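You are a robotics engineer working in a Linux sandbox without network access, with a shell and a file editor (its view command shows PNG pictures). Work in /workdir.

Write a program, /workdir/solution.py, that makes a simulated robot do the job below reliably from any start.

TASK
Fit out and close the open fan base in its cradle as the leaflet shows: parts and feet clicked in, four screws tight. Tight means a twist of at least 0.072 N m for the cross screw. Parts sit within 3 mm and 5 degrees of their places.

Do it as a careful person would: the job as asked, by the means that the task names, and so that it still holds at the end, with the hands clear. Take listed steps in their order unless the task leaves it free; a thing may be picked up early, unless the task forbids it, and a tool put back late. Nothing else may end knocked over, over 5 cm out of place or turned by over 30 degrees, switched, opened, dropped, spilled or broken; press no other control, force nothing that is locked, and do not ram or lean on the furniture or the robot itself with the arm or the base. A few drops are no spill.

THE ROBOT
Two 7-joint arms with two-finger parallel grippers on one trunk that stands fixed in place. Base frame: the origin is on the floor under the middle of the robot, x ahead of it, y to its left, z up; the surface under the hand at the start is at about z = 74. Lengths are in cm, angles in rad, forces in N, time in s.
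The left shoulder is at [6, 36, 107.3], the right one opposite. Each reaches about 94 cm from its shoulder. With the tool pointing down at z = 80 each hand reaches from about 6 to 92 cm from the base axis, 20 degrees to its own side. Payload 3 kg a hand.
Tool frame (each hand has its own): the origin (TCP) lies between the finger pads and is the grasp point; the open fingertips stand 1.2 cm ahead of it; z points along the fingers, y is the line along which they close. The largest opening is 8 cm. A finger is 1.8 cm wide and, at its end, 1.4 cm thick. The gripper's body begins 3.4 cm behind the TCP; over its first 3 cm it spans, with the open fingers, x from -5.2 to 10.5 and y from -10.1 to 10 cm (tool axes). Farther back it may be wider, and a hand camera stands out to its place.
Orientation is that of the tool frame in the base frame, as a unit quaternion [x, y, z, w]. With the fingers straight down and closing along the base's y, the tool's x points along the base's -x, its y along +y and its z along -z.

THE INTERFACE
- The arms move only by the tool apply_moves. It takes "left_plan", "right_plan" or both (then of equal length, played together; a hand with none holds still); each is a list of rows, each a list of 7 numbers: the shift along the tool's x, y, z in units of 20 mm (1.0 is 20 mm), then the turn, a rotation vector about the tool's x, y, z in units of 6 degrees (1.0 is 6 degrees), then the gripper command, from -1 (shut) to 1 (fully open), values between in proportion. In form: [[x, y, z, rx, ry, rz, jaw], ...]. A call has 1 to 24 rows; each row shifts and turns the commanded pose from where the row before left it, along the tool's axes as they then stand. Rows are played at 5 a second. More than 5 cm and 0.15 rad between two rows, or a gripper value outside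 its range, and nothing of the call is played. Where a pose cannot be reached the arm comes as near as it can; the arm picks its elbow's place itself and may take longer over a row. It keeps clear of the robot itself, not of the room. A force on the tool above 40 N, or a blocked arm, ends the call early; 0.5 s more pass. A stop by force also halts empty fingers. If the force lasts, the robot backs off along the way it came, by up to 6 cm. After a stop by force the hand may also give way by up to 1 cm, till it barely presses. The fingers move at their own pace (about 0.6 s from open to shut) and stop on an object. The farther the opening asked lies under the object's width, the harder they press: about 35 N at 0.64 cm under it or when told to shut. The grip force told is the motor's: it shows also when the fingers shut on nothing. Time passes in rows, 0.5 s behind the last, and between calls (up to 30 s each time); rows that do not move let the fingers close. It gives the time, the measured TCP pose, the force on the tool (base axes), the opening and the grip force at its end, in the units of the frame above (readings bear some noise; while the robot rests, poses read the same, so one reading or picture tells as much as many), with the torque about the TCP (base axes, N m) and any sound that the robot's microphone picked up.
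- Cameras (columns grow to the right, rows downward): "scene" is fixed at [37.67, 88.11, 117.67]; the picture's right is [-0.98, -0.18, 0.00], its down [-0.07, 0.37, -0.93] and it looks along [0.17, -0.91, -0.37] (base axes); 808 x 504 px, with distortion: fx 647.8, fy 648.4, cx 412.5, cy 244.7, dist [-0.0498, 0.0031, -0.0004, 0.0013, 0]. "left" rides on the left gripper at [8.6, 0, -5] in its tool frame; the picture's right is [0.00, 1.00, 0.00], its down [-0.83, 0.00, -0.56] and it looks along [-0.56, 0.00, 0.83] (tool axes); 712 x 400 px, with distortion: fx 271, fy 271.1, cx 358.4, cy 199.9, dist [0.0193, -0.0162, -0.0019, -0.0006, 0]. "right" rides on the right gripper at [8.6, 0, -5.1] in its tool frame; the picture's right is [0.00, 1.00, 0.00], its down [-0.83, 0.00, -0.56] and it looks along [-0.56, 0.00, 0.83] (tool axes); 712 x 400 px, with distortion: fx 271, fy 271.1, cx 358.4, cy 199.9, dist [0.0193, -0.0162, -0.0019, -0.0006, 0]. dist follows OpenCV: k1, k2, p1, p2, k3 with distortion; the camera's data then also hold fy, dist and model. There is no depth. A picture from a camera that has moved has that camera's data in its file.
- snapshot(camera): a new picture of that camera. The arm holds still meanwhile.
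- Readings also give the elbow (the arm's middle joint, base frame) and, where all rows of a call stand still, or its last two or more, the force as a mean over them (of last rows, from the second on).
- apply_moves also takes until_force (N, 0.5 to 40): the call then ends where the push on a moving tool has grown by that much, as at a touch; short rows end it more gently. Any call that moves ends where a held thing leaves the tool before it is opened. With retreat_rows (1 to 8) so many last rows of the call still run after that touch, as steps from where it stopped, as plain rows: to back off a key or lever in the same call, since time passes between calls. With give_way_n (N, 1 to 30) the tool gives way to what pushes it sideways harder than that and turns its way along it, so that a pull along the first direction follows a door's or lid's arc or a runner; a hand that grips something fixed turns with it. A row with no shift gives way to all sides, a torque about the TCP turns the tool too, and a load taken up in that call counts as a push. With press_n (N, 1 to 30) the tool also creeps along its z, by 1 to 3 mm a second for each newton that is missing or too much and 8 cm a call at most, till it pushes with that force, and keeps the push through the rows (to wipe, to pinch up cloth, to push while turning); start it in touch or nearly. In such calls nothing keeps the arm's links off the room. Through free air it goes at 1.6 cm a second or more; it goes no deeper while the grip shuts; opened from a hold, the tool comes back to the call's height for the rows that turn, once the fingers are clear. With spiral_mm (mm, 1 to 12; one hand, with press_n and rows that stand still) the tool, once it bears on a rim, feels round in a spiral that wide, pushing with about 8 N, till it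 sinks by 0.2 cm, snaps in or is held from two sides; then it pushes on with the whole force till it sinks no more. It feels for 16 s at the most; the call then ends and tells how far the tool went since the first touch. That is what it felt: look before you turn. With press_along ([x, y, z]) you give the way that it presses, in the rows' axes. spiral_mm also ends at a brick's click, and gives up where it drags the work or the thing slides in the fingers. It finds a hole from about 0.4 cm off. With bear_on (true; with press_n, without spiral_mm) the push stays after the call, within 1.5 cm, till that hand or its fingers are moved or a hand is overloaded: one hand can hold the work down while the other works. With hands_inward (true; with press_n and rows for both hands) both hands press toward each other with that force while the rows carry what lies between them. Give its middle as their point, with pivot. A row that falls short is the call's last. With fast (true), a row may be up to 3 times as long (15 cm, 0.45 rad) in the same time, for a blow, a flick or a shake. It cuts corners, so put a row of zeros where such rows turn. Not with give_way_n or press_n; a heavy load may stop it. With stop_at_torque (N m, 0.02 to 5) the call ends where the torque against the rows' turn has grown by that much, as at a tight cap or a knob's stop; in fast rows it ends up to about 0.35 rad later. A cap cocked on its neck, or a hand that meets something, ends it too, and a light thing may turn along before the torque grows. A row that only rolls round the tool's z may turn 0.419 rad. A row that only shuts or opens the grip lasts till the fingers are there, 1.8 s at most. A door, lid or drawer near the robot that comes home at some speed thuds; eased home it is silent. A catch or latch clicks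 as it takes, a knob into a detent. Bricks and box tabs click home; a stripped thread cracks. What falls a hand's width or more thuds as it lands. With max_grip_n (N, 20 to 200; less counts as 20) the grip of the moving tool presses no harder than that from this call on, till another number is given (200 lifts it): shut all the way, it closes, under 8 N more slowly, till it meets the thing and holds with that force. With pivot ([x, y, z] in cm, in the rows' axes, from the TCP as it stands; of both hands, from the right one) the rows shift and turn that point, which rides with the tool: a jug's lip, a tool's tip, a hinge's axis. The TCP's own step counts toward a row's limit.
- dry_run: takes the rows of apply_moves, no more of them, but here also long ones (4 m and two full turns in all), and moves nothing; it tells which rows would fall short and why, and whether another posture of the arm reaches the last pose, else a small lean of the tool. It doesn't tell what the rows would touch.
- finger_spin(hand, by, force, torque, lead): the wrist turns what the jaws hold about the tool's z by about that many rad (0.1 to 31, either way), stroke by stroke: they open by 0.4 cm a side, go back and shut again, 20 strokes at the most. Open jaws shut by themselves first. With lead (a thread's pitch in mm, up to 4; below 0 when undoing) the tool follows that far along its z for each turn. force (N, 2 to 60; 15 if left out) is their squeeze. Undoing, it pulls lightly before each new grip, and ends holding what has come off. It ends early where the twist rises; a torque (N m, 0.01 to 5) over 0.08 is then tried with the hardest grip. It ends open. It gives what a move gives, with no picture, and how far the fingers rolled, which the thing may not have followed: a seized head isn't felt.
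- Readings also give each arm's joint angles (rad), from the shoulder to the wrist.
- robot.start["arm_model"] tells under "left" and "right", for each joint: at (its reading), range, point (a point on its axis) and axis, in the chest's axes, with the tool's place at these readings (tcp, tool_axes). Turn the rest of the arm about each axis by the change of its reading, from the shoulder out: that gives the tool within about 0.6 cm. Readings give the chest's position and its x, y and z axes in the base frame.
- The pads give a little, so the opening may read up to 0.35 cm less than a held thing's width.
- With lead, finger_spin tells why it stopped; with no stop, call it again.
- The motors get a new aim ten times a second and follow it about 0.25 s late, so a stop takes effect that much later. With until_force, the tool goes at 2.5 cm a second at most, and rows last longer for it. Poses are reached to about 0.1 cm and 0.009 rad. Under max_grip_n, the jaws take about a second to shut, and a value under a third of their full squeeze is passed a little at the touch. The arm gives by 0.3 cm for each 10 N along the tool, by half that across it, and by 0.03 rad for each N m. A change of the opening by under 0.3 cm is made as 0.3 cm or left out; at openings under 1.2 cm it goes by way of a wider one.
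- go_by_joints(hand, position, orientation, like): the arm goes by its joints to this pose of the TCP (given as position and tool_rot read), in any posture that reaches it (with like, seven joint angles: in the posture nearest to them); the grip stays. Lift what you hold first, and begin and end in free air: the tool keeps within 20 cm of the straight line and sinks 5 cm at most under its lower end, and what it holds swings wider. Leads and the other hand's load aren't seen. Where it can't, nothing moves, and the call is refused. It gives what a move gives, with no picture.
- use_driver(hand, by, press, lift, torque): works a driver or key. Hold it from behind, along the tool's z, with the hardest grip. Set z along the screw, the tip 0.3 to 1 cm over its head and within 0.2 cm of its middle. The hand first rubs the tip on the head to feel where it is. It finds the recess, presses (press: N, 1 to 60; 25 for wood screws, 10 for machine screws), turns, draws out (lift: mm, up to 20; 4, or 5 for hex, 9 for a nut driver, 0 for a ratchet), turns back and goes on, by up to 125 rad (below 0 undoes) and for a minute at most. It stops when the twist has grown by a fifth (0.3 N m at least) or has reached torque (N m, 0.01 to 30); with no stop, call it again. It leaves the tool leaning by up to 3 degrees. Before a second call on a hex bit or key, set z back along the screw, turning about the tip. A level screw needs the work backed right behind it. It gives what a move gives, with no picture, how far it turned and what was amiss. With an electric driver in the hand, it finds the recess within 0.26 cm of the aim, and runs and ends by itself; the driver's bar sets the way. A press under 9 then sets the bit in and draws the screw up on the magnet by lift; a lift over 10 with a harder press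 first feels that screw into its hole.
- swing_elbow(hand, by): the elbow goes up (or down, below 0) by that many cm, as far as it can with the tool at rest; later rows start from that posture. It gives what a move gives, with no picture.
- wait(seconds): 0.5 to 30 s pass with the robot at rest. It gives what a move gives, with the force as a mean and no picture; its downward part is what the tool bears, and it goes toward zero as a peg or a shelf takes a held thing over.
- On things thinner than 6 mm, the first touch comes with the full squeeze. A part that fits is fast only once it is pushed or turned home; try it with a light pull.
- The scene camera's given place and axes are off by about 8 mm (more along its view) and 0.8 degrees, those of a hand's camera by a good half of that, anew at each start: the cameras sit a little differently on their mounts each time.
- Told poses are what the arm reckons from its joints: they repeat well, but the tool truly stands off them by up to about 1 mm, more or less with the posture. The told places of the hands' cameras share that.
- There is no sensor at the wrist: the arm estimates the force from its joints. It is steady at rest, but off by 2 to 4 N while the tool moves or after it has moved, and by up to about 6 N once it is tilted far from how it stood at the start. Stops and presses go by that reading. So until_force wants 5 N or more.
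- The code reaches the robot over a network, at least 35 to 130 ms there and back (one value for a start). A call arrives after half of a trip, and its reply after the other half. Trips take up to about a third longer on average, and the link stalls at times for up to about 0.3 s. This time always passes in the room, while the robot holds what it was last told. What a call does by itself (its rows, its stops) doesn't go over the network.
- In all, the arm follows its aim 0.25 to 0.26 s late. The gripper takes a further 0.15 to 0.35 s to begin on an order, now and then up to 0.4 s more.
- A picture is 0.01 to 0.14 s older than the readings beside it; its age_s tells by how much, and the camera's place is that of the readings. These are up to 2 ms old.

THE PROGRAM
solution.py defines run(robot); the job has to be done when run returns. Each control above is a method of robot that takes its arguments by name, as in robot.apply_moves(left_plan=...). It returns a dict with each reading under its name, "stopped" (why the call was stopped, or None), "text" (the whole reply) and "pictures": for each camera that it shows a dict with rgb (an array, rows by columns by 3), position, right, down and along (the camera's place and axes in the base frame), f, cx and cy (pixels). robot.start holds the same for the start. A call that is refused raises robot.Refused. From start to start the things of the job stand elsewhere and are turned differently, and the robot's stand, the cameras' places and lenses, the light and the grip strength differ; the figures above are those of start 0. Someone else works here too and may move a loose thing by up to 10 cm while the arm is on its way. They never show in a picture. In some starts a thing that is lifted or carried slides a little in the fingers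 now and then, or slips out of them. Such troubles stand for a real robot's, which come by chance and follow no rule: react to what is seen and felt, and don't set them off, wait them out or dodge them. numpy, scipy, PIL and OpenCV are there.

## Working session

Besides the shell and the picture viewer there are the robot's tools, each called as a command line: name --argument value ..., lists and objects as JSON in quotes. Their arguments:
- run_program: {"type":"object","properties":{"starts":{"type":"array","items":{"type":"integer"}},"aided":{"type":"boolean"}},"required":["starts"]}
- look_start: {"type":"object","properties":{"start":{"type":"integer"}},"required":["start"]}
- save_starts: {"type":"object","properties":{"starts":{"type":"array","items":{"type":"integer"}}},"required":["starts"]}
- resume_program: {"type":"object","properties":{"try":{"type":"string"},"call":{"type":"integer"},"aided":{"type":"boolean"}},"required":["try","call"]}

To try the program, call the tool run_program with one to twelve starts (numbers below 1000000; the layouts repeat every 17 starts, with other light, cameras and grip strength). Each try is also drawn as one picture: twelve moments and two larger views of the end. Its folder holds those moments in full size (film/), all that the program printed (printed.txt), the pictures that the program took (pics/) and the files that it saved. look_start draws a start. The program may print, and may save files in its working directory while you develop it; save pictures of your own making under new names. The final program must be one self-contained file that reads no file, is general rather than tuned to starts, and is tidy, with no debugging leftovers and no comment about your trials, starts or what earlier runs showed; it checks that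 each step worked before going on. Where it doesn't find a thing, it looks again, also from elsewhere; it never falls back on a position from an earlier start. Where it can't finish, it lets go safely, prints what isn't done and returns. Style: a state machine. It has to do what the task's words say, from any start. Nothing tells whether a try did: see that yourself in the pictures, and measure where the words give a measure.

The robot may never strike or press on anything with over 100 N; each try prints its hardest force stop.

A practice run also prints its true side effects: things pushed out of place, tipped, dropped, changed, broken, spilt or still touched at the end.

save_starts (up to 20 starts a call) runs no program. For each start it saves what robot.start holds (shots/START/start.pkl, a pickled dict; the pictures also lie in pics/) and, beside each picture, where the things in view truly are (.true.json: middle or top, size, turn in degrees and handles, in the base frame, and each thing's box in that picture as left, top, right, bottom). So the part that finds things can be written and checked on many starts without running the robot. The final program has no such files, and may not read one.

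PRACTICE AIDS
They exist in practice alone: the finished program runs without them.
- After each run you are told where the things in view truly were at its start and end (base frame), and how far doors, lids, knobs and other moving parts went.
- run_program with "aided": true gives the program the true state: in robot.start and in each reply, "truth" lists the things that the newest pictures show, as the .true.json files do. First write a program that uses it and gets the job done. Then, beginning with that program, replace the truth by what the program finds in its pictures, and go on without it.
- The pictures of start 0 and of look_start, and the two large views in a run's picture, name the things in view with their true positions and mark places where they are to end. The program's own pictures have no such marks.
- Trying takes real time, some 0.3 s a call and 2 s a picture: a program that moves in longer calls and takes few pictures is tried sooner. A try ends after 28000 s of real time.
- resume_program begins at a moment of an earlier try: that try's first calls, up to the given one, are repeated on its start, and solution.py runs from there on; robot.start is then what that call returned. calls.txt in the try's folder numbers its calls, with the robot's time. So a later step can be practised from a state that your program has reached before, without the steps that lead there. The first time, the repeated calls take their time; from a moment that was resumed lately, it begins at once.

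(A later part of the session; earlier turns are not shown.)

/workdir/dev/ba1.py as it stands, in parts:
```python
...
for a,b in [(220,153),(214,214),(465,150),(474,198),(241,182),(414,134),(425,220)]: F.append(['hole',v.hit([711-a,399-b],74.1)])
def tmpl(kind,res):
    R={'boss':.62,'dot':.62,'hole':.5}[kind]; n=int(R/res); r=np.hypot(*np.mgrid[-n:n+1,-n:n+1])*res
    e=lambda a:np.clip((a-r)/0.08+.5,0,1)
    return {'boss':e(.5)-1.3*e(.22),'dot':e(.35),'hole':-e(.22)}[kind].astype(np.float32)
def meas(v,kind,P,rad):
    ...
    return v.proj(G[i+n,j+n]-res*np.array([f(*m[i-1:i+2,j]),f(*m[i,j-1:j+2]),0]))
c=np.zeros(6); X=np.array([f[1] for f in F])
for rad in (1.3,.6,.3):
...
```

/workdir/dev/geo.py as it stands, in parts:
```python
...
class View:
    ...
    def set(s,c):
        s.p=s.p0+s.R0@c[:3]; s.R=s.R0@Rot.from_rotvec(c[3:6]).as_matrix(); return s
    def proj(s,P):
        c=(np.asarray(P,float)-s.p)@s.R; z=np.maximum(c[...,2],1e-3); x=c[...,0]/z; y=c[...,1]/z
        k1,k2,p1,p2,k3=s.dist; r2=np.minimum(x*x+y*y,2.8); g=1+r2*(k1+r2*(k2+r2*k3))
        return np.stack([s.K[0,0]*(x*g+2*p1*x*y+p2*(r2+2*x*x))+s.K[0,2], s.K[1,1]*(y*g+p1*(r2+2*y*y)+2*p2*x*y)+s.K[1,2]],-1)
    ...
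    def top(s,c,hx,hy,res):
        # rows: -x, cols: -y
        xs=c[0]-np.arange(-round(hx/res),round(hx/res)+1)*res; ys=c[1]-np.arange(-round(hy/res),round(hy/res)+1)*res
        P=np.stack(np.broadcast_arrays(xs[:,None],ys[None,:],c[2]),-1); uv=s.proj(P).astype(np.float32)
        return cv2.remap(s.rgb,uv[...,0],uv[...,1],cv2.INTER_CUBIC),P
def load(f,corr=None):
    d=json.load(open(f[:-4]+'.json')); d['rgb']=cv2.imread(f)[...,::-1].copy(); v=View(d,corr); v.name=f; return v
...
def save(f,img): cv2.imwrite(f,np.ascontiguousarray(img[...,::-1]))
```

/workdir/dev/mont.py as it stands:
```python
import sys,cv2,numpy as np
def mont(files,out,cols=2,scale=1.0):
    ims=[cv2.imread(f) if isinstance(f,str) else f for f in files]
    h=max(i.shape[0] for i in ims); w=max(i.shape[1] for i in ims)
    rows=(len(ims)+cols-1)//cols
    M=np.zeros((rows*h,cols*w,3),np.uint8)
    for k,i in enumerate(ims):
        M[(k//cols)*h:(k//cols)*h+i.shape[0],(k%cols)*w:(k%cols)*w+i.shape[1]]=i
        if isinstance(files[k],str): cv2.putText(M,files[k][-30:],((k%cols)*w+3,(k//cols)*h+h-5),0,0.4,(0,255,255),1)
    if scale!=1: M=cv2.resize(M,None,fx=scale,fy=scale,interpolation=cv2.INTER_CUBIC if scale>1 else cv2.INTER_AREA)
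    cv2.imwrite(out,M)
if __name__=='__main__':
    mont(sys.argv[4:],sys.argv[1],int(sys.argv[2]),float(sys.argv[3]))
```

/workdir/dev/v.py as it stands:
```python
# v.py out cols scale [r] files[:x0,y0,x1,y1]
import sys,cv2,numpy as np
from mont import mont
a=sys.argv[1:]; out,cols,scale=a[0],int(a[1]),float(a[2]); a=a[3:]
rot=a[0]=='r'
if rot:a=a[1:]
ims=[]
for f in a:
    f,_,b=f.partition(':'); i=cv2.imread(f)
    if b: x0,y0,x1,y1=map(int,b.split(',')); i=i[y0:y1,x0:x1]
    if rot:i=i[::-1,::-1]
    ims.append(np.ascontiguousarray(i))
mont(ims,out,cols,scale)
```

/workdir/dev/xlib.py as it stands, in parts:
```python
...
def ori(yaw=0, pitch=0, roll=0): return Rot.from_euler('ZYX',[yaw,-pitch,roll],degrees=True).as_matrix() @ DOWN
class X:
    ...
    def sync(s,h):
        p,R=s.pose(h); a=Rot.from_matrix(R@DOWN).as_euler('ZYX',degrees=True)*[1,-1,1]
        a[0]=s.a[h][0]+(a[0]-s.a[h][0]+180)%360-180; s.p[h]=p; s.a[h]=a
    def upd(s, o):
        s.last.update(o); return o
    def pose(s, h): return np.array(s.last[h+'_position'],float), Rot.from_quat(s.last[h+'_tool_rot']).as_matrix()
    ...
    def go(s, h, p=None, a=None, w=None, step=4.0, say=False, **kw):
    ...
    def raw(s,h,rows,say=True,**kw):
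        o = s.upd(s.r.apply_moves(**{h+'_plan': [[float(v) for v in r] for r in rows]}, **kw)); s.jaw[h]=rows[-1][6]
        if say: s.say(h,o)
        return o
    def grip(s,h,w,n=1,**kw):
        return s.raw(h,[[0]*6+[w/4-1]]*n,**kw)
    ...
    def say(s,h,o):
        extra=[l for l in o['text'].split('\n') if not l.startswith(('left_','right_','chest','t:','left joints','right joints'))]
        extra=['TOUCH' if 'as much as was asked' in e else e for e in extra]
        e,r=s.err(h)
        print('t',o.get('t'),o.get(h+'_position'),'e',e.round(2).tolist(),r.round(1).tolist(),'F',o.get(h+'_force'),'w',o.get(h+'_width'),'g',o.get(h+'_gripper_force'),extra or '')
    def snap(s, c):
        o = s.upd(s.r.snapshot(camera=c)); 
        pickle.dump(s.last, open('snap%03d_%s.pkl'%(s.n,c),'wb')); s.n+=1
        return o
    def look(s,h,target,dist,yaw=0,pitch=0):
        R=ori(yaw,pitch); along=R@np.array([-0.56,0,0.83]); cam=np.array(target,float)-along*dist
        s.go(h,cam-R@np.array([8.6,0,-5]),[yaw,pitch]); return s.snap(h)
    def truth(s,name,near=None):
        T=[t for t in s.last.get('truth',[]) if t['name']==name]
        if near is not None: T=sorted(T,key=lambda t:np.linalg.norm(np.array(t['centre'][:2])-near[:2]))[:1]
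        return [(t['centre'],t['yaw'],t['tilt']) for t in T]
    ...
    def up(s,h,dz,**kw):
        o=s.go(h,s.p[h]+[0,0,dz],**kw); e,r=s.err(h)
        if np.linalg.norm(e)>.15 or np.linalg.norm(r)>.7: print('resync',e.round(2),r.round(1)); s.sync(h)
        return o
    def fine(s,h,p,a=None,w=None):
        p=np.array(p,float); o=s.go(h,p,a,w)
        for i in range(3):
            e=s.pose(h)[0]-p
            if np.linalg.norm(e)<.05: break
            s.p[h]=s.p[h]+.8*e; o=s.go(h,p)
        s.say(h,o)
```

resume_program --try "007_start0" --call 117 --aided true

```text
start 0: the program ran to its end; ended at 371 s after 21 calls; force stops 0; side effects: none; picture: runs/008_start0/film.png
truly, at the start (base frame, cm): hanger plate middle [77.2, 11.0, 74.6], turned -88.0 degrees; run capacitor middle [66.2, 35.2, 74.9], turned 99.0 degrees; speed switch middle [40.8, 10.6, 75.0], turned -137.0 degrees; terminal block middle [46.1, 19.6, 74.9], turned 15.0 degrees; cross screw middle [45.8, -16.2, 74.8], turned -137.0 degrees; cross screw middle [78.0, 11.7, 76.1], turned -107.0 degrees; cross screw middle [44.9, -8.1, 74.8], turned 162.0 degrees; cross screw middle [45.2, 8.5, 74.8], turned -24.0 degrees; rubber foot middle [76.3, 8.2, 75.1], turned 172.0 degrees; rubber foot middle [77.6, -5.3, 75.0], turned 141.0 degrees; rubber foot middle [73.2, -1.6, 75.0], turned 88.0 degrees; red screwdriver middle [57.7, -23.3, 75.5], turned -18.0 degrees; open fan base middle [59.0, 11.0, 77.5], turned -90.0 degrees; sleeve bush middle [58.5, -31.5, 74.7], turned -90.0 degrees; felt ring middle [52.5, -31.5, 74.7], turned -90.0 degrees; shaft spacer middle [64.5, -31.5, 74.6], turned -90.0 degrees
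truly, at the end (base frame, cm): hanger plate middle [59.0, 11.1, 80.3], turned -89.0 degrees; cross screw middle [45.8, -16.2, 74.8], turned -137.0 degrees; cross screw middle [65.5, -8.4, 76.0], turned -107.0 degrees; cross screw middle [44.9, -8.1, 74.8], turned 162.0 degrees; cross screw middle [56.2, 21.2, 79.4], turned -64.0 degrees; rubber foot middle [64.5, -11.9, 76.4], turned 171.0 degrees; rubber foot middle [77.6, -5.3, 75.0], turned 141.0 degrees; rubber foot middle [73.2, -1.6, 75.0], turned 88.0 degrees; open fan base middle [58.9, 11.2, 77.5], turned -89.0 degrees; studded end shield middle [55.0, -42.0, 78.1], turned -84.0 degrees; solder tube middle [61.0, 52.4, 87.2], turned -90.0 degrees; felt ring middle [52.5, -31.5, 74.7], turned -90.0 degrees; sleeve bush middle [58.5, -31.5, 74.7], turned -90.0 degrees; red screwdriver middle [57.7, -23.3, 75.5], turned -18.0 degrees; wound stator middle [67.5, -42.0, 75.9], turned -95.0 degrees; shaft spacer middle [64.5, -31.5, 74.6], turned -90.0 degrees
t 158.2 [45.14, 8.54, 76.54] e [-0.01, 0.04, -0.01] [-0.1, -0.3, 0.0] F [-0.8, 0.3, -1.0] w 2.48 g 0.1 
t 159.3 [45.14, 8.54, 76.54] e [-0.01, 0.04, -0.01] [-0.1, -0.3, 0.0] F [-0.8, 0.3, -0.9] w 0.73 g 34.9 
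resync [-0.09  0.1  -0.07] [-0.1 -0.2  0. ]
[([45.6, 8.6, 84.0], -28.0, 2)] [45.06  8.6  85.48]
t 163.6 [56.6, 21.05, 82.56] e [0.0, 0.0, -0.04] [-0.0, -0.1, 0.0] F [0.4, 0.1, -0.1] w 0.78 g 35.1 
[([57.1, 21.0, 81.1], -28.0, 2)]
t 165.2 [56.63, 21.07, 82.09] e [0.03, 0.02, 0.0] [-0.0, -0.1, 0.0] F [-2.2, 0.6, -0.7] w 0.78 g 35.3 ['TOUCH']
[([57.1, 21.1, 80.6], -28.0, 2)]
t 182.4 [56.58, 21.25, 82.07] e [-0.02, 0.2, -0.02] [-0.3, -0.2, -1.0] F [-3.3, 0.3, 5.3] w 0.78 g 35.2 ['the left tool went since the first touch: [-0.08, 0.19, 0.0]']
[([57.1, 21.2, 80.6], -28.0, 2)]
t 256.1 [56.66, 21.14, 81.12] e [0.06, 0.09, -0.95] [-1.4, -0.2, 133.7] F [-1.2, -0.2, -0.5] w 1.49 g 0.1 ['fingers rolled: 20.001', 'strokes: 8']
[-0.1, 0.13, -0.04]
[([56.5, 21.3, 79.6], -127.0, 0)]
t 310.2 [56.55, 21.14, 81.16] e [-0.05, 0.09, -0.91] [-1.1, -0.6, 118.1] F [-0.7, 0.0, 1.0] w 1.47 g 0.1 ['fingers rolled: 4.608', 'strokes: 8', 'stopped: the twist at the wrist rose to the torque asked for']
[-0.01, -0.16, 0.12]
[([56.3, 21.2, 79.6], -74.0, 0)]
t 371.1 [56.39, 21.05, 81.15] e [-0.21, 0.0, -0.92] [-0.9, -0.0, 129.4] F [-1.3, 0.3, -0.4] w 1.55 g 0.0 ['fingers rolled: 11.694', 'strokes: 7']
[0.08, -0.18, -0.05]
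[([56.2, 21.2, 79.4], -64.0, 0)]
```

```bash
cd /workdir/dev
cat > t1.py <<'E'
from geo import *
import pickle
src=open('ba1.py').read(); exec(src[src.index('def tmpl'):src.index('c=np.zeros(6)')])
V=[load(f) for f in sorted(glob.glob('../runs/003_start0/pics/*_right.png'))[:5]+['../runs/002_start0/pics/%03d_right.png'%i for i in (35,37)]]
F=[('hole',[x,-19.31,75.81]) for x in (6.5,2.5,-1.5,-5.5)]+[('hole',[x,-22.92,75.81]) for x in (5.5,.5,-4.5)]+[('dot',[x,-12.5,75.24]) for x in (7,-7)]+[('boss',[x,-9.4,79.57]) for x in (2,-2)]
X=np.array([f[1] for f in F])+[59,11,0]; c=np.zeros(6);d=np.zeros(3)
for rad in (1.3,.4):
    O=[(k,i,meas(v,F[i][0],X[i]+d,rad)) for k,v in enumerate(V) for i in range(len(F))]; O=[o for o in O if o[2] is not None]
    def res(x):
        for v in V: v.set(x[:6])
        U=[v.proj(X+x[6:]) for v in V]
        return np.concatenate([U[k][i]-uv for k,i,uv in O])
    r=least_squares(res,np.r_[c,d],loss='soft_l1',f_scale=.5,x_scale='jac'); c=r.x[:6]; d=r.x[6:]; e=res(r.x)
    print(len(O),e.std(),r.x.round(4))
pickle.dump(c,open('cr0.pkl','wb'))
im,P=V[-1].top([57.7,-23.3,75.5],12,12,0.02)
M=cv2.getRotationMatrix2D((600,600),18-90,1); im=cv2.warpAffine(im,M,(1201,1201))[450:750]
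for k in range(0,1201,50): im[::4,k]=(0,255,255); cv2.putText(im,str((k-600)//50),(k,12),0,.4,(255,255,0))
for k in range(0,300,50): im[k,::4]=(0,255,255)
def crop(f,x0,y0,x1,y1,s):
    i=cv2.imread(f)[::-1,::-1,::-1][y0:y1,x0:x1]
    return cv2.resize((255*(i/255.)**0.7).astype(np.uint8),None,fx=s,fy=s,interpolation=cv2.INTER_CUBIC)
f4=sorted(glob.glob('../runs/004_start0/pics/*.png')); print([f[-13:] for f in f4])
f8=sorted(glob.glob('../runs/008_start0/pics/*.png')); print([f[-13:] for f in f8])
row=np.hstack([crop(f4[10],310,40,390,140,5),crop(f4[14],310,40,390,140,5),crop(f8[-7],310,40,390,140,5)])
row2=np.hstack([crop(f4[9],310,40,390,140,5),crop(f4[15],315,145,395,245,5),crop(f8[-1],310,40,390,140,5)])
save('/tmp/m.png',np.vstack([im[:,:1200],row,row2]))
E
python3 t1.py
```

```text
62 0.4039987279930015 [-0.0765 -0.1156  0.2071 -0.0061 -0.0027 -0.     -0.0054  0.039   0.0375]
62 0.3953116342428579 [-0.0754 -0.115   0.2068 -0.0061 -0.0027 -0.     -0.0053  0.0389  0.0369]
['/000_left.png', '000_right.png', '000_scene.png', '/017_left.png', '/030_left.png', '/045_left.png', '/057_left.png', '/073_left.png', '/080_left.png', '/086_left.png', '/089_left.png', '/096_left.png', '/101_left.png', '/108_left.png', '/111_left.png', '119_right.png', '/122_left.png', '/126_left.png', '/132_left.png', '/135_left.png', '/142_left.png', '/146_left.png']
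['/141_left.png', '/148_left.png', '/153_left.png', '/155_left.png', '/158_left.png', '/161_left.png', '/164_left.png', '/167_left.png']
```

View /tmp/m.png

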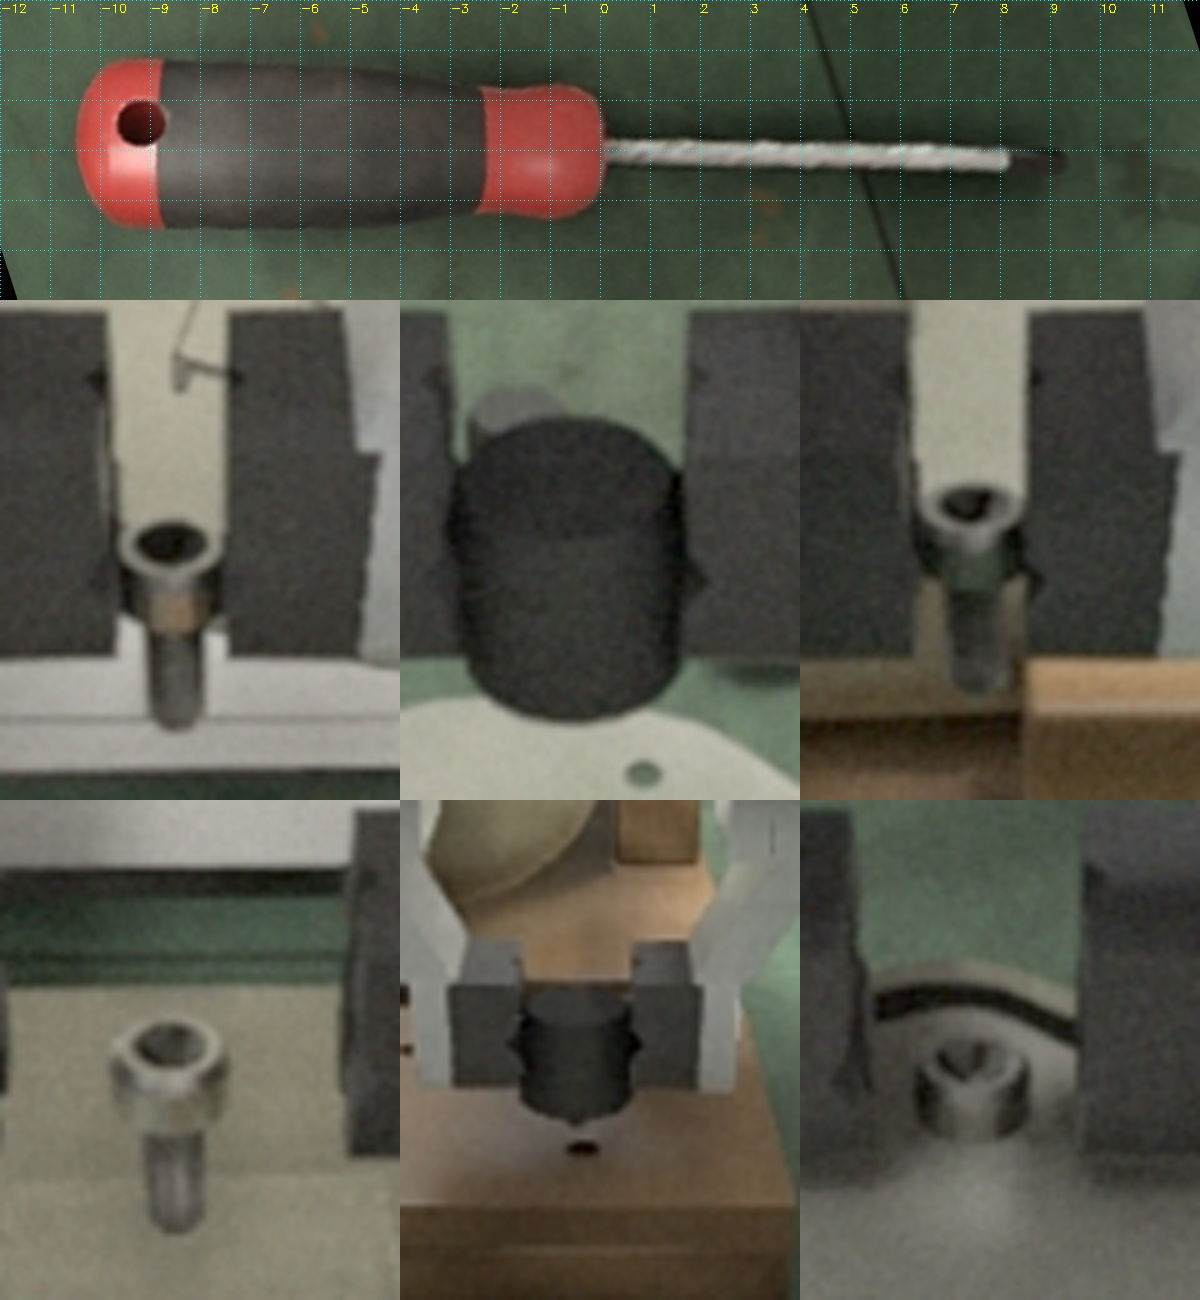

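```bash
cd /workdir && tail -1 runs/008_start0/calls.txt
cat > dev/e4.py <<'E'
def run(robot):
    x=X(robot); L='left'
    if x.a[L][0]<-200: x.a[L][0]+=360
    x.up(L,8); x.go(L,[55,5,92],0,5.5); x.sync(L)
    x.go('right',[35,-55,110],0)
    th=-19; d=np.array([np.cos(np.radians(th)),np.sin(np.radians(th)),0]); G=np.array([57.66,-23.3,75.55])-7.9*d
    a=[th-180,-42,0]; z=ori(*a)[:,2]; G=G-0.3*z
    x.go(L,G+[0,0,10],[th-180,0]); x.go(L,None,a)
    x.go(L,G+[0,0,2],say=True)
    x.go(L,G,step=.3,until_force=6,say=True)
    x.grip(L,0); x.up(L,6); x.snap(L); print(x.truth('red screwdriver'))
    H=np.array([58.96+.5,11-22.92,75.8])
    x.up(L,16)
    x.go(L,H+[0,0,21],[th-180,48],say=True)
E
python3 - <<'E'
import sys; sys.path.insert(0,'/workdir/dev')
from xlib import *
print(ori(-199,-42).round(2)); print(ori(-199,48).round(2))
E
cat >> dev/e4.py <<'E'
    x.snap(L); print(x.truth('red screwdriver')); x.snap('scene')
E
cat dev/xlib.py dev/e4.py > solution.py
```

```text
138 371.1 s snapshot
[[ 0.7  -0.33  0.63]
 [-0.24 -0.95 -0.22]
 [ 0.67 -0.   -0.74]]
[[ 0.63 -0.33 -0.7 ]
 [-0.22 -0.95  0.24]
 [-0.74  0.   -0.67]]
```

resume_program --try "008_start0" --call 138 --aided true

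```text
start 0: the program crashed; ended at 389 s after 13 calls; force stops 0; side effects: fb driver is still touched; picture: runs/009_start0/film.png
truly, at the start (base frame, cm): hanger plate middle [77.2, 11.0, 74.6], turned -88.0 degrees; run capacitor middle [66.2, 35.2, 74.9], turned 99.0 degrees; speed switch middle [40.8, 10.6, 75.0], turned -137.0 degrees; terminal block middle [46.1, 19.6, 74.9], turned 15.0 degrees; cross screw middle [45.8, -16.2, 74.8], turned -137.0 degrees; cross screw middle [78.0, 11.7, 76.1], turned -107.0 degrees; cross screw middle [44.9, -8.1, 74.8], turned 162.0 degrees; cross screw middle [45.2, 8.5, 74.8], turned -24.0 degrees; rubber foot middle [76.3, 8.2, 75.1], turned 172.0 degrees; rubber foot middle [77.6, -5.3, 75.0], turned 141.0 degrees; rubber foot middle [73.2, -1.6, 75.0], turned 88.0 degrees; red screwdriver middle [57.7, -23.3, 75.5], turned -18.0 degrees; open fan base middle [59.0, 11.0, 77.5], turned -90.0 degrees; sleeve bush middle [58.5, -31.5, 74.7], turned -90.0 degrees; felt ring middle [52.5, -31.5, 74.7], turned -90.0 degrees; shaft spacer middle [64.5, -31.5, 74.6], turned -90.0 degrees
truly, at the end (base frame, cm): hanger plate middle [58.9, 11.1, 80.3], turned -89.0 degrees; cross screw middle [45.8, -16.2, 74.8], turned -137.0 degrees; cross screw middle [65.5, -8.4, 76.0], turned -107.0 degrees; cross screw middle [44.9, -8.1, 74.8], turned 162.0 degrees; cross screw middle [56.3, 21.1, 79.4], turned -38.0 degrees; rubber foot middle [64.5, -11.9, 76.4], turned 171.0 degrees; rubber foot middle [77.6, -5.3, 75.0], turned 141.0 degrees; rubber foot middle [73.2, -1.6, 75.0], turned 88.0 degrees; red screwdriver middle [59.7, -15.2, 89.3], turned -18.0 degrees; sleeve bush middle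 [58.5, -31.5, 74.7], turned -90.0 degrees; felt ring middle [52.5, -31.5, 74.7], turned -90.0 degrees; shaft spacer middle [64.5, -31.5, 74.6], turned -90.0 degrees; black bush cover middle [71.0, -31.5, 75.0], turned 90.0 degrees; open fan base middle [59.0, 11.1, 77.5], turned -89.0 degrees; studded end shield middle [55.0, -42.0, 78.1], turned -84.0 degrees; wound stator middle [67.5, -42.0, 75.9], turned -95.0 degrees
t 380.0 [49.91, -20.73, 77.82] e [-0.09, -0.07, 0.05] [-0.1, 0.2, -0.0] F [-2.2, -0.8, 0.2] w 5.54 g 0.1 
t 381.9 [49.88, -20.64, 75.82] e [-0.12, 0.02, 0.05] [-0.0, 0.2, -0.1] F [-1.1, 0.2, 0.9] w 5.54 g 0.0 
t 383.6 [49.86, -20.64, 75.82] e [-0.14, 0.02, 0.05] [-0.0, 0.3, -0.1] F [-0.9, 0.7, 0.9] w 3.25 g 35.0 
[([57.7, -23.3, 81.5], -19.0, 0)]
t 388.5 [56.78, -14.2, 96.97] e [0.0, 0.0, 0.0] [-0.0, 0.0, -0.0] F [-2.3, 0.2, -1.3] w 3.23 g 34.6 ['left hand out of reach, approached as far as the arm can: row 9 (row 9: the arm is stretched; short by 0.3 cm and 0.035 rad)']
Traceback (most recent call last):
  File "solution.py", line 91, in run
    x.go(L,H+[0,0,21],[th-180,48],say=True)
    ~~~~^^^^^^^^^^^^^^^^^^^^^^^^^^^^^^^^^^^
  File "solution.py", line 39, in go
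    if bad and 'until_force' not in kw: raise RuntimeError('short')
                                        ^^^^^^^^^^^^^^^^^^^^^^^^^^^
RuntimeError: short
```

```bash
cd /workdir && tail -6 runs/009_start0/calls.txt; cat > dev/e4.py <<'E'
def run(robot):
    x=X(robot); L='left'
    H=np.array([58.96+.5,11-22.92,75.8])
    x.go(L,H+[0,0,21],[-42,48],say=True)
    x.snap(L); print(x.truth('red screwdriver'))
    z=ori(-42,48)[:,2]
    x.fine(L,H+[0,0,19]-.3*z)
    x.look('right',H+[0,0,10],25,48,45)
    x.go(L,H+[0,0,17]-.3*z,step=.2,until_force=5,say=True)
    x.snap('right');x.snap(L); print(x.truth('red screwdriver'))
    x.go('right',[35,-55,110],0)
    G=x.p[L]+.3*z
    for pt in (36,24,12,0):
        x.go(L,G-.3*ori(-42,pt)[:,2],[-42,pt],say=True); x.snap(L); print(x.truth('red screwdriver'))
    x.up(L,3,say=True); x.snap(L); print(x.truth('red screwdriver'))
    x.look('right',H+[0,0,10],25,48,45)
    x.go('right',[35,-55,110],0)
E
cat dev/xlib.py dev/e4.py > solution.py
```

```text
146 381.9 s apply_moves
147 383.6 s apply_moves
148 384.5 s apply_moves
149 384.6 s snapshot
150 385.9 s apply_moves
151 388.5 s apply_moves
```

resume_program --try "009_start0" --call 150 --aided true

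```text
start 0: the program ran to its end; ended at 415 s after 26 calls; force stops 0; side effects: fb driver is still touched; picture: runs/010_start0/film.png
truly, at the start (base frame, cm): hanger plate middle [77.2, 11.0, 74.6], turned -88.0 degrees; run capacitor middle [66.2, 35.2, 74.9], turned 99.0 degrees; speed switch middle [40.8, 10.6, 75.0], turned -137.0 degrees; terminal block middle [46.1, 19.6, 74.9], turned 15.0 degrees; cross screw middle [45.8, -16.2, 74.8], turned -137.0 degrees; cross screw middle [78.0, 11.7, 76.1], turned -107.0 degrees; cross screw middle [44.9, -8.1, 74.8], turned 162.0 degrees; cross screw middle [45.2, 8.5, 74.8], turned -24.0 degrees; rubber foot middle [76.3, 8.2, 75.1], turned 172.0 degrees; rubber foot middle [77.6, -5.3, 75.0], turned 141.0 degrees; rubber foot middle [73.2, -1.6, 75.0], turned 88.0 degrees; red screwdriver middle [57.7, -23.3, 75.5], turned -18.0 degrees; open fan base middle [59.0, 11.0, 77.5], turned -90.0 degrees; sleeve bush middle [58.5, -31.5, 74.7], turned -90.0 degrees; felt ring middle [52.5, -31.5, 74.7], turned -90.0 degrees; shaft spacer middle [64.5, -31.5, 74.6], turned -90.0 degrees
truly, at the end (base frame, cm): hanger plate middle [58.9, 11.1, 80.3], turned -89.0 degrees; cross screw middle [45.8, -16.2, 74.8], turned -137.0 degrees; cross screw middle [65.5, -8.4, 76.0], turned -107.0 degrees; cross screw middle [44.9, -8.1, 74.8], turned 162.0 degrees; cross screw middle [56.3, 21.1, 79.4], turned -38.0 degrees; rubber foot middle [64.5, -11.9, 76.4], turned 171.0 degrees; rubber foot middle [77.6, -5.3, 75.0], turned 141.0 degrees; rubber foot middle [73.2, -1.6, 75.0], turned 88.0 degrees; red screwdriver middle [55.2, -8.1, 91.4], turned 139.0 degrees; sleeve bush middle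 [58.5, -31.5, 74.7], turned -90.0 degrees; shaft spacer middle [64.5, -31.5, 74.6], turned -90.0 degrees; felt ring middle [52.5, -31.5, 74.7], turned -90.0 degrees; open fan base middle [59.0, 11.1, 77.5], turned -89.0 degrees; black bush cover middle [71.0, -31.5, 75.0], turned 90.0 degrees; studded end shield middle [55.0, -42.0, 78.1], turned -84.0 degrees; wound stator middle [67.5, -42.0, 75.9], turned -95.0 degrees
t 393.4 [59.35, -11.97, 96.9] e [-0.11, -0.05, 0.1] [-0.1, -0.0, -0.2] F [-1.1, -0.7, 0.4] w 3.25 g 35.4 
[([59.6, -12.2, 88.6], -111.0, 90)]
t 396.4 [59.36, -11.79, 95.05] e [0.07, -0.02, 0.05] [-0.1, -0.0, -0.4] F [-2.0, 1.6, -0.3] w 3.23 g 35.0 
t 401.3 [59.36, -11.77, 94.38] e [0.07, 0.0, 0.0] [-0.0, 0.1, -0.3] F [-0.8, 0.2, 0.6] w 3.23 g 34.9 ['TOUCH']
[([59.5, -12.0, 86.1], -136.0, 90)]
t 405.3 [59.37, -11.68, 94.38] e [0.04, 0.12, -0.04] [0.1, -0.3, 0.2] F [-0.6, 0.1, -2.0] w 3.23 g 35.3 
[([58.5, -11.1, 86.2], 141.0, 81)]
t 406.3 [59.38, -11.78, 94.43] e [0.01, 0.06, -0.02] [0.0, -0.1, 0.1] F [-2.1, 0.2, -2.1] w 3.23 g 35.2 
[([57.3, -10.0, 86.7], 140.0, 68)]
t 407.3 [59.43, -11.8, 94.41] e [0.02, 0.08, -0.06] [0.1, -0.3, -0.1] F [-1.2, -0.3, -1.0] w 3.23 g 35.2 
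[([56.2, -9.0, 87.3], 139.0, 57)]
t 408.3 [59.48, -11.91, 94.58] e [0.02, 0.01, 0.1] [-0.1, -0.3, -0.1] F [-0.8, -0.1, -0.7] w 3.23 g 34.6 
[([55.2, -8.2, 88.5], 139.0, 45)]
t 409.1 [59.48, -11.85, 97.43] e [0.02, 0.07, -0.05] [-0.1, -0.2, -0.1] F [-2.0, -0.5, -2.0] w 3.23 g 34.8 
[([55.2, -8.1, 91.4], 139.0, 45)]
```

```bash
cd /workdir && P=runs/010_start0/pics; ls $P/*.png | tr '\n' ' ' | sed 's/runs.010_start0.pics.//g'; R=($(ls $P/*right.png)); L=($(ls $P/*left.png)); python3 dev/v.py /tmp/m.png 2 2 r ${R[-2]}:206,50,506,350 ${L[-6]}:206,80,506,380; sed -n 150,165p runs/010_start0/calls.txt | tr '\n' ';'
```

```text
186_left.png 192_right.png 194_right.png 195_left.png 199_left.png 201_left.png 203_left.png 205_left.png 207_left.png 209_right.png 150 385.9 s apply_moves;151 391.3 s apply_moves;152 393.4 s apply_moves;153 393.4 s snapshot;154 394.2 s apply_moves;155 394.9 s apply_moves;156 395.7 s apply_moves;157 396.4 s apply_moves;158 399.4 s apply_moves;159 399.4 s snapshot;160 401.3 s apply_moves;161 401.3 s snapshot;162 401.4 s snapshot;163 404.4 s apply_moves;164 405.3 s apply_moves;165 405.4 s snapshot;
```

View /tmp/m.png

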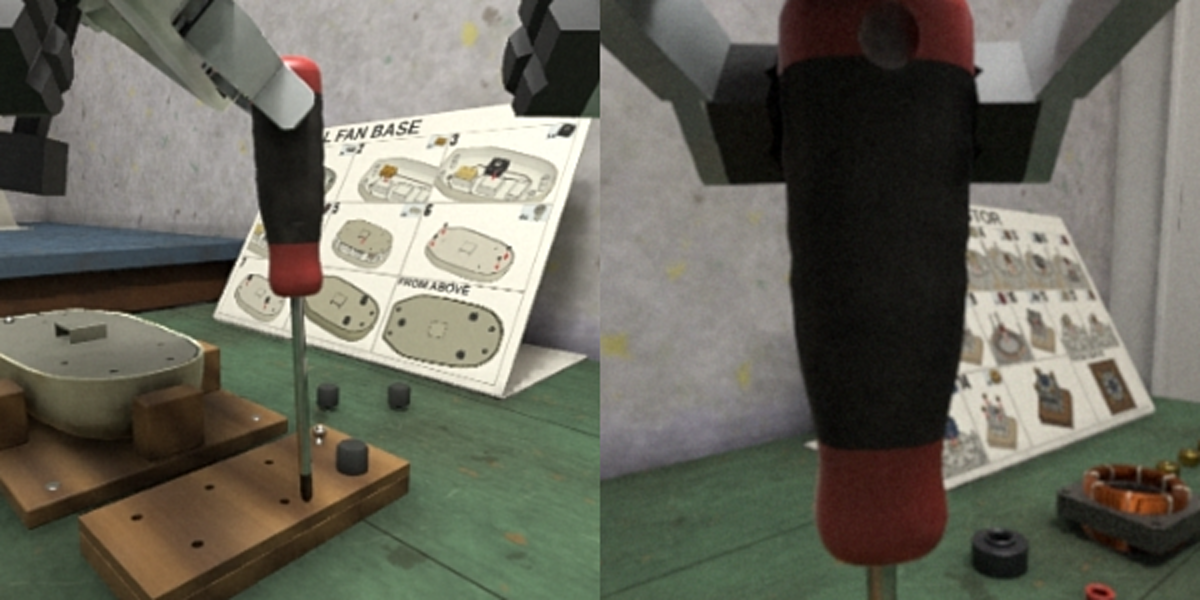

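```bash
cd /workdir && cat > dev/e4.py <<'E'
def run(robot):
    x=X(robot); L='left'
    for k in range(6):
        R=x.pose(L)[1]; dn=(R.T@[0,0,-1]).tolist()
        if k==0: x.raw(L,[[0]*6+[-1]]*3,press_n=10,press_along=dn)
        x.raw(L,[[0,0,0,0,2/6,0,-1]]*4,press_n=10,press_along=dn,pivot=[0,0,.3]); x.sync(L)
        x.snap(L); print(x.a[L].round(1),x.truth('red screwdriver'))
    x.up(L,3,say=True); x.go(L,None,[-42,0,0]); x.snap(L); print(x.truth('red screwdriver'))
    x.look('right',x.p[L]-[0,0,9],25,48,45)
    x.go('right',[35,-55,110],0)
E
cat dev/xlib.py dev/e4.py > solution.py
```

```text
(no output)
```

resume_program --try "010_start0" --call 163 --aided true

```text
start 0: the program ran to its end; ended at 423 s after 19 calls; force stops 0; side effects: fb driver is still touched; picture: runs/011_start0/film.png
truly, at the start (base frame, cm): hanger plate middle [77.2, 11.0, 74.6], turned -88.0 degrees; run capacitor middle [66.2, 35.2, 74.9], turned 99.0 degrees; speed switch middle [40.8, 10.6, 75.0], turned -137.0 degrees; terminal block middle [46.1, 19.6, 74.9], turned 15.0 degrees; cross screw middle [45.8, -16.2, 74.8], turned -137.0 degrees; cross screw middle [78.0, 11.7, 76.1], turned -107.0 degrees; cross screw middle [44.9, -8.1, 74.8], turned 162.0 degrees; cross screw middle [45.2, 8.5, 74.8], turned -24.0 degrees; rubber foot middle [76.3, 8.2, 75.1], turned 172.0 degrees; rubber foot middle [77.6, -5.3, 75.0], turned 141.0 degrees; rubber foot middle [73.2, -1.6, 75.0], turned 88.0 degrees; red screwdriver middle [57.7, -23.3, 75.5], turned -18.0 degrees; open fan base middle [59.0, 11.0, 77.5], turned -90.0 degrees; sleeve bush middle [58.5, -31.5, 74.7], turned -90.0 degrees; felt ring middle [52.5, -31.5, 74.7], turned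 -90.0 degrees; shaft spacer middle [64.5, -31.5, 74.6], turned -90.0 degrees
truly, at the end (base frame, cm): hanger plate middle [58.9, 11.1, 80.3], turned -89.0 degrees; cross screw middle [45.8, -16.2, 74.8], turned -137.0 degrees; cross screw middle [65.5, -8.4, 76.0], turned -107.0 degrees; cross screw middle [44.9, -8.1, 74.8], turned 162.0 degrees; cross screw middle [56.3, 21.1, 79.4], turned -38.0 degrees; rubber foot middle [64.5, -11.9, 76.4], turned 171.0 degrees; rubber foot middle [77.6, -5.3, 75.0], turned 141.0 degrees; rubber foot middle [73.2, -1.6, 75.0], turned 88.0 degrees; red screwdriver middle [59.1, -11.7, 88.4], turned 168.0 degrees; sleeve bush middle [58.5, -31.5, 74.7], turned -90.0 degrees; shaft spacer middle [64.5, -31.5, 74.6], turned -90.0 degrees; felt ring middle [52.5, -31.5, 74.7], turned -90.0 degrees; open fan base middle [59.0, 11.1, 77.5], turned -89.0 degrees; black bush cover middle [71.0, -31.5, 75.0], turned 90.0 degrees; studded end shield middle [55.0, -42.0, 78.1], turned -84.0 degrees; wound stator middle [67.5, -42.0, 75.9], turned -95.0 degrees
t 405.5 [59.31, -11.76, 94.37] e [0.0, -0.04, -0.01] [-0.1, -0.2, -0.0] F [-1.4, 2.3, 8.7] w 3.25 g 35.1 
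t 406.9 [59.53, -11.68, 94.41] e [0.22, 0.04, 0.03] [5.2, 5.0, 0.5] F [-1.1, 1.2, 8.9] w 3.23 g 35.2 
[-42.2  40.8   0.5] [([59.5, -11.9, 86.1], -160.0, 90)]
t 408.5 [59.5, -11.73, 94.36] e [-0.03, -0.05, -0.05] [5.6, 5.6, -0.1] F [-0.6, 0.3, 9.9] w 3.21 g 33.9 
[-42.6  33.    0.9] [([59.5, -11.8, 86.1], -149.0, 90)]
t 409.9 [59.56, -11.75, 94.34] e [0.06, -0.02, -0.02] [5.4, 6.1, -0.0] F [-0.7, 1.3, 9.5] w 3.19 g 33.3 
[-42.5  24.9   0.8] [([59.5, -11.8, 86.1], -137.0, 90)]
t 411.3 [59.59, -11.74, 94.26] e [0.03, 0.01, -0.08] [5.1, 5.9, 0.5] F [0.0, 1.3, 9.9] w 3.15 g 31.2 
[-41.9  17.    0.5] [([59.5, -11.8, 86.1], -127.0, 90)]
t 412.7 [59.6, -11.85, 94.2] e [0.01, -0.11, -0.06] [5.1, 5.9, -0.0] F [0.4, 0.2, 8.3] w 3.15 g 31.5 
[-41.9   9.2   0.3] [([59.4, -11.8, 86.1], -110.0, 90)]
t 414.1 [59.56, -11.94, 94.11] e [-0.04, -0.09, -0.09] [5.4, 6.0, 0.0] F [-0.5, 0.0, 8.2] w 3.15 g 31.5 
[-41.8   1.1   0.3] [([59.4, -11.8, 86.1], -70.0, 90)]
t 415.1 [59.44, -11.87, 96.4] e [-0.12, 0.07, -0.71] [0.6, 0.7, 0.0] F [-0.8, 1.8, -1.3] w 3.15 g 31.5 
resync [-0.12  0.07 -0.71] [0.6 0.7 0. ]
[([59.1, -11.7, 88.4], 168.0, 89)]
```

```bash
cd /workdir/dev
cat > t1.py <<'E'
from geo import *
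import pickle
c,X=pickle.load(open('ba1.pkl','rb')); cr=pickle.load(open('cr0.pkl','rb'))
L=sorted(glob.glob('../runs/011_start0/pics/*left.png'))[-1]; R=sorted(glob.glob('../runs/011_start0/pics/*right.png'))[-1]
l=load(L,c); r=load(R,cr)
a=cv2.resize(l.rgb[100:400,256:456],None,fx=2,fy=2,interpolation=cv2.INTER_CUBIC)
b=cv2.resize(l.rgb[120:180,345:385],None,fx=10,fy=10,interpolation=cv2.INTER_CUBIC)
d=cv2.resize(r.rgb[50:350,256:456],None,fx=2,fy=2,interpolation=cv2.INTER_CUBIC)
save('/tmp/m.png',np.hstack([a,b,d]))
E
python3 t1.py; tail -1 ../runs/011_start0/calls.txt
```

```text
182 422.6 s apply_moves
```

View /tmp/m.png

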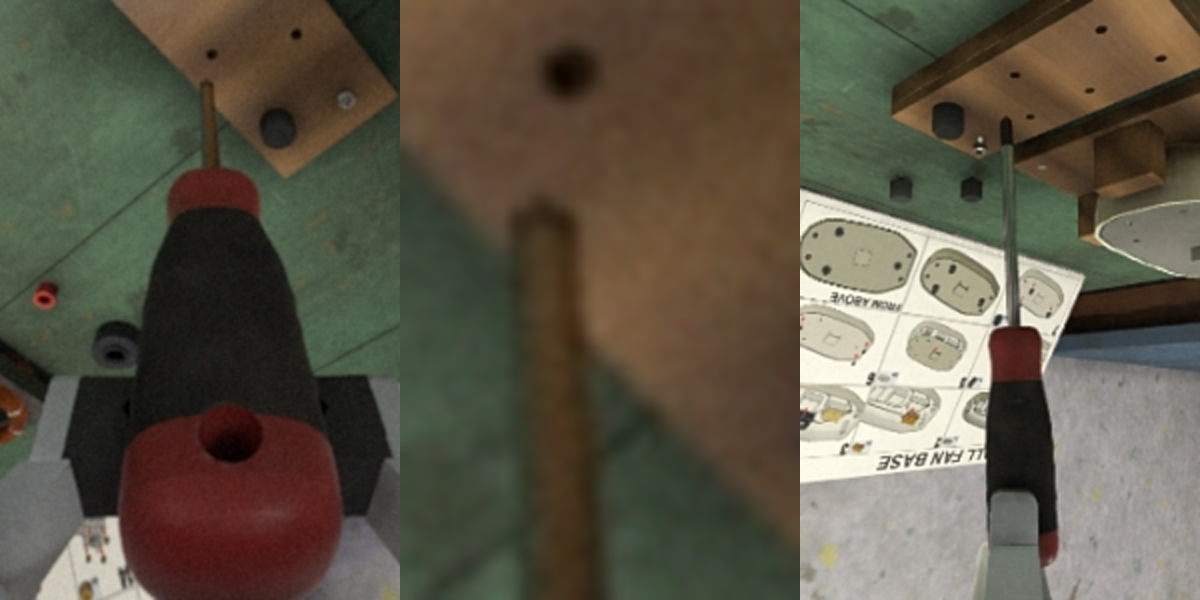

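```bash
cd /workdir/dev && cat >> t1.py <<'E'
s=pickle.load(open(sorted(glob.glob('../runs/011_start0/snap*right.pkl'))[-1],'rb'))
p=np.array(s['left_position']); Rt=Rot.from_quat(s['left_tool_rot']).as_matrix()
T=tri([(l,[345+14.3-.5,120+19.5-.5]),(r,[256+103-.5,50+58.5-.5])]); print(T,Rt.T@(T-p))
C=tri([(l,[256+105.5-.5,100+88-.5]),(r,[256+107-.5,50+166-.5])]); print(Rt.T@(C-p))
print(Rt.T@(l.p0-p),Rt.T@l.R0)
E
python3 t1.py
```

```text
[ 59.54104269 -12.29560568  78.36568375] [-0.31466378 -0.27464202 18.10473912]
[ 0.3820119  -0.2028289   7.85022343]
[ 8.6192664  -0.1314523  -5.02982774] [[-1.78880504e-04 -8.28244289e-01 -5.60367170e-01]
 [ 9.99997640e-01 -1.36154346e-03  1.69319433e-03]
 [-2.16534279e-03 -5.60365544e-01  8.28242578e-01]]
```

```bash
cd /workdir && cat > dev/e4.py <<'E'
def run(robot):
    x=X(robot); L='left'
    tip=np.array([-.31,-.27,18.3]); S=np.array([56.25,21.13,80.2])
    x.up(L,8); a=[-15,0,0]
    x.go(L,S+[0,0,5]-ori(*a)@tip,a)
    x.fine(L,S+[0,0,.6]-ori(*a)@tip,a); x.snap(L); print(x.truth('cross screw',S),x.truth('red screwdriver'))
    for tq in (.1,.1,.15,.25):
        o=x.upd(robot.use_driver(hand=L,by=30,press=10,lift=4,torque=tq)); x.say(L,o); print(o['left_moment'])
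        x.snap(L); print(x.truth('cross screw',S),x.truth('red screwdriver'))
E
cat dev/xlib.py dev/e4.py > solution.py
```

```text
(no output)
```

resume_program --try "011_start0" --call 182 --aided true

```text
start 0: the program ran to its end; ended at 476 s after 13 calls; force stops 0; side effects: fb driver is still touched; picture: runs/012_start0/film.png
truly, at the start (base frame, cm): hanger plate middle [77.2, 11.0, 74.6], turned -88.0 degrees; run capacitor middle [66.2, 35.2, 74.9], turned 99.0 degrees; speed switch middle [40.8, 10.6, 75.0], turned -137.0 degrees; terminal block middle [46.1, 19.6, 74.9], turned 15.0 degrees; cross screw middle [45.8, -16.2, 74.8], turned -137.0 degrees; cross screw middle [78.0, 11.7, 76.1], turned -107.0 degrees; cross screw middle [44.9, -8.1, 74.8], turned 162.0 degrees; cross screw middle [45.2, 8.5, 74.8], turned -24.0 degrees; rubber foot middle [76.3, 8.2, 75.1], turned 172.0 degrees; rubber foot middle [77.6, -5.3, 75.0], turned 141.0 degrees; rubber foot middle [73.2, -1.6, 75.0], turned 88.0 degrees; red screwdriver middle [57.7, -23.3, 75.5], turned -18.0 degrees; open fan base middle [59.0, 11.0, 77.5], turned -90.0 degrees; sleeve bush middle [58.5, -31.5, 74.7], turned -90.0 degrees; felt ring middle [52.5, -31.5, 74.7], turned -90.0 degrees; shaft spacer middle [64.5, -31.5, 74.6], turned -90.0 degrees
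truly, at the end (base frame, cm): hanger plate middle [58.9, 11.0, 80.3], turned -91.0 degrees; cross screw middle [45.8, -16.2, 74.8], turned -137.0 degrees; cross screw middle [65.5, -8.4, 76.0], turned -107.0 degrees; cross screw middle [44.9, -8.1, 74.8], turned 162.0 degrees; cross screw middle [56.6, 21.1, 79.4], turned -80.0 degrees; rubber foot middle [64.5, -11.9, 76.4], turned 171.0 degrees; rubber foot middle [77.6, -5.3, 75.0], turned 141.0 degrees; rubber foot middle [73.2, -1.6, 75.0], turned 88.0 degrees; red screwdriver middle [56.5, 21.6, 90.1], turned 89.0 degrees; open fan base middle [58.9, 11.0, 77.5], turned -91.0 degrees; solder tube middle [61.0, 52.4, 87.2], turned -90.0 degrees; fuse tube middle [61.0, 59.2, 86.2], turned -90.0 degrees; fan base leaflet middle [94.6, 10.9, 87.3], turned -90.0 degrees; studded end shield middle [55.0, -42.0, 78.1], turned -84.0 degrees; front end shield middle [55.0, -72.0, 75.5], turned -98.0 degrees
t 427.6 [56.0, 21.44, 99.08] e [-0.02, -0.03, -0.02] [-0.2, -0.3, -0.2] F [-0.6, 0.9, -1.9] w 3.11 g 30.1 
[([56.3, 21.1, 79.4], -38.0, 0)] [([55.6, 21.5, 90.6], -165.0, 90)]
t 446.2 [56.44, 21.26, 98.57] e [0.42, -0.21, -0.53] [0.2, 0.1, -34.7] F [-0.9, -0.7, 0.6] w 3.11 g 30.0 ['turned: 0.087', 'stopped: the twist has grown']
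[0.17, -0.29, 0.11]
[([56.4, 21.2, 79.4], -50.0, 0)] [([56.1, 21.7, 90.1], 133.0, 88)]
t 453.8 [56.56, 21.13, 98.57] e [0.54, -0.34, -0.53] [0.4, 0.2, -45.8] F [-2.3, -0.8, 1.2] w 3.11 g 30.1 ['turned: 0.0', 'stopped: the twist has grown']
[0.15, -0.26, -0.03]
[([56.4, 21.2, 79.4], -61.0, 0)] [([56.2, 21.7, 90.1], 125.0, 88)]
t 461.5 [56.5, 21.0, 98.59] e [0.48, -0.47, -0.51] [0.8, -0.2, -56.4] F [-1.3, 0.1, 0.2] w 3.11 g 30.1 ['turned: 0.0', 'stopped: the twist has grown']
[0.2, -0.05, 0.07]
[([56.5, 21.1, 79.4], -71.0, 0)] [([56.3, 21.6, 90.1], 102.0, 87)]
t 476.2 [56.53, 20.88, 98.56] e [0.51, -0.59, -0.54] [1.3, -0.4, -64.9] F [0.6, 0.4, 0.6] w 3.11 g 30.2 ['turned: 0.855', 'stopped: the twist has grown']
[0.03, -0.1, 0.14]
[([56.6, 21.1, 79.4], -80.0, 0)] [([56.5, 21.6, 90.1], 89.0, 87)]
```

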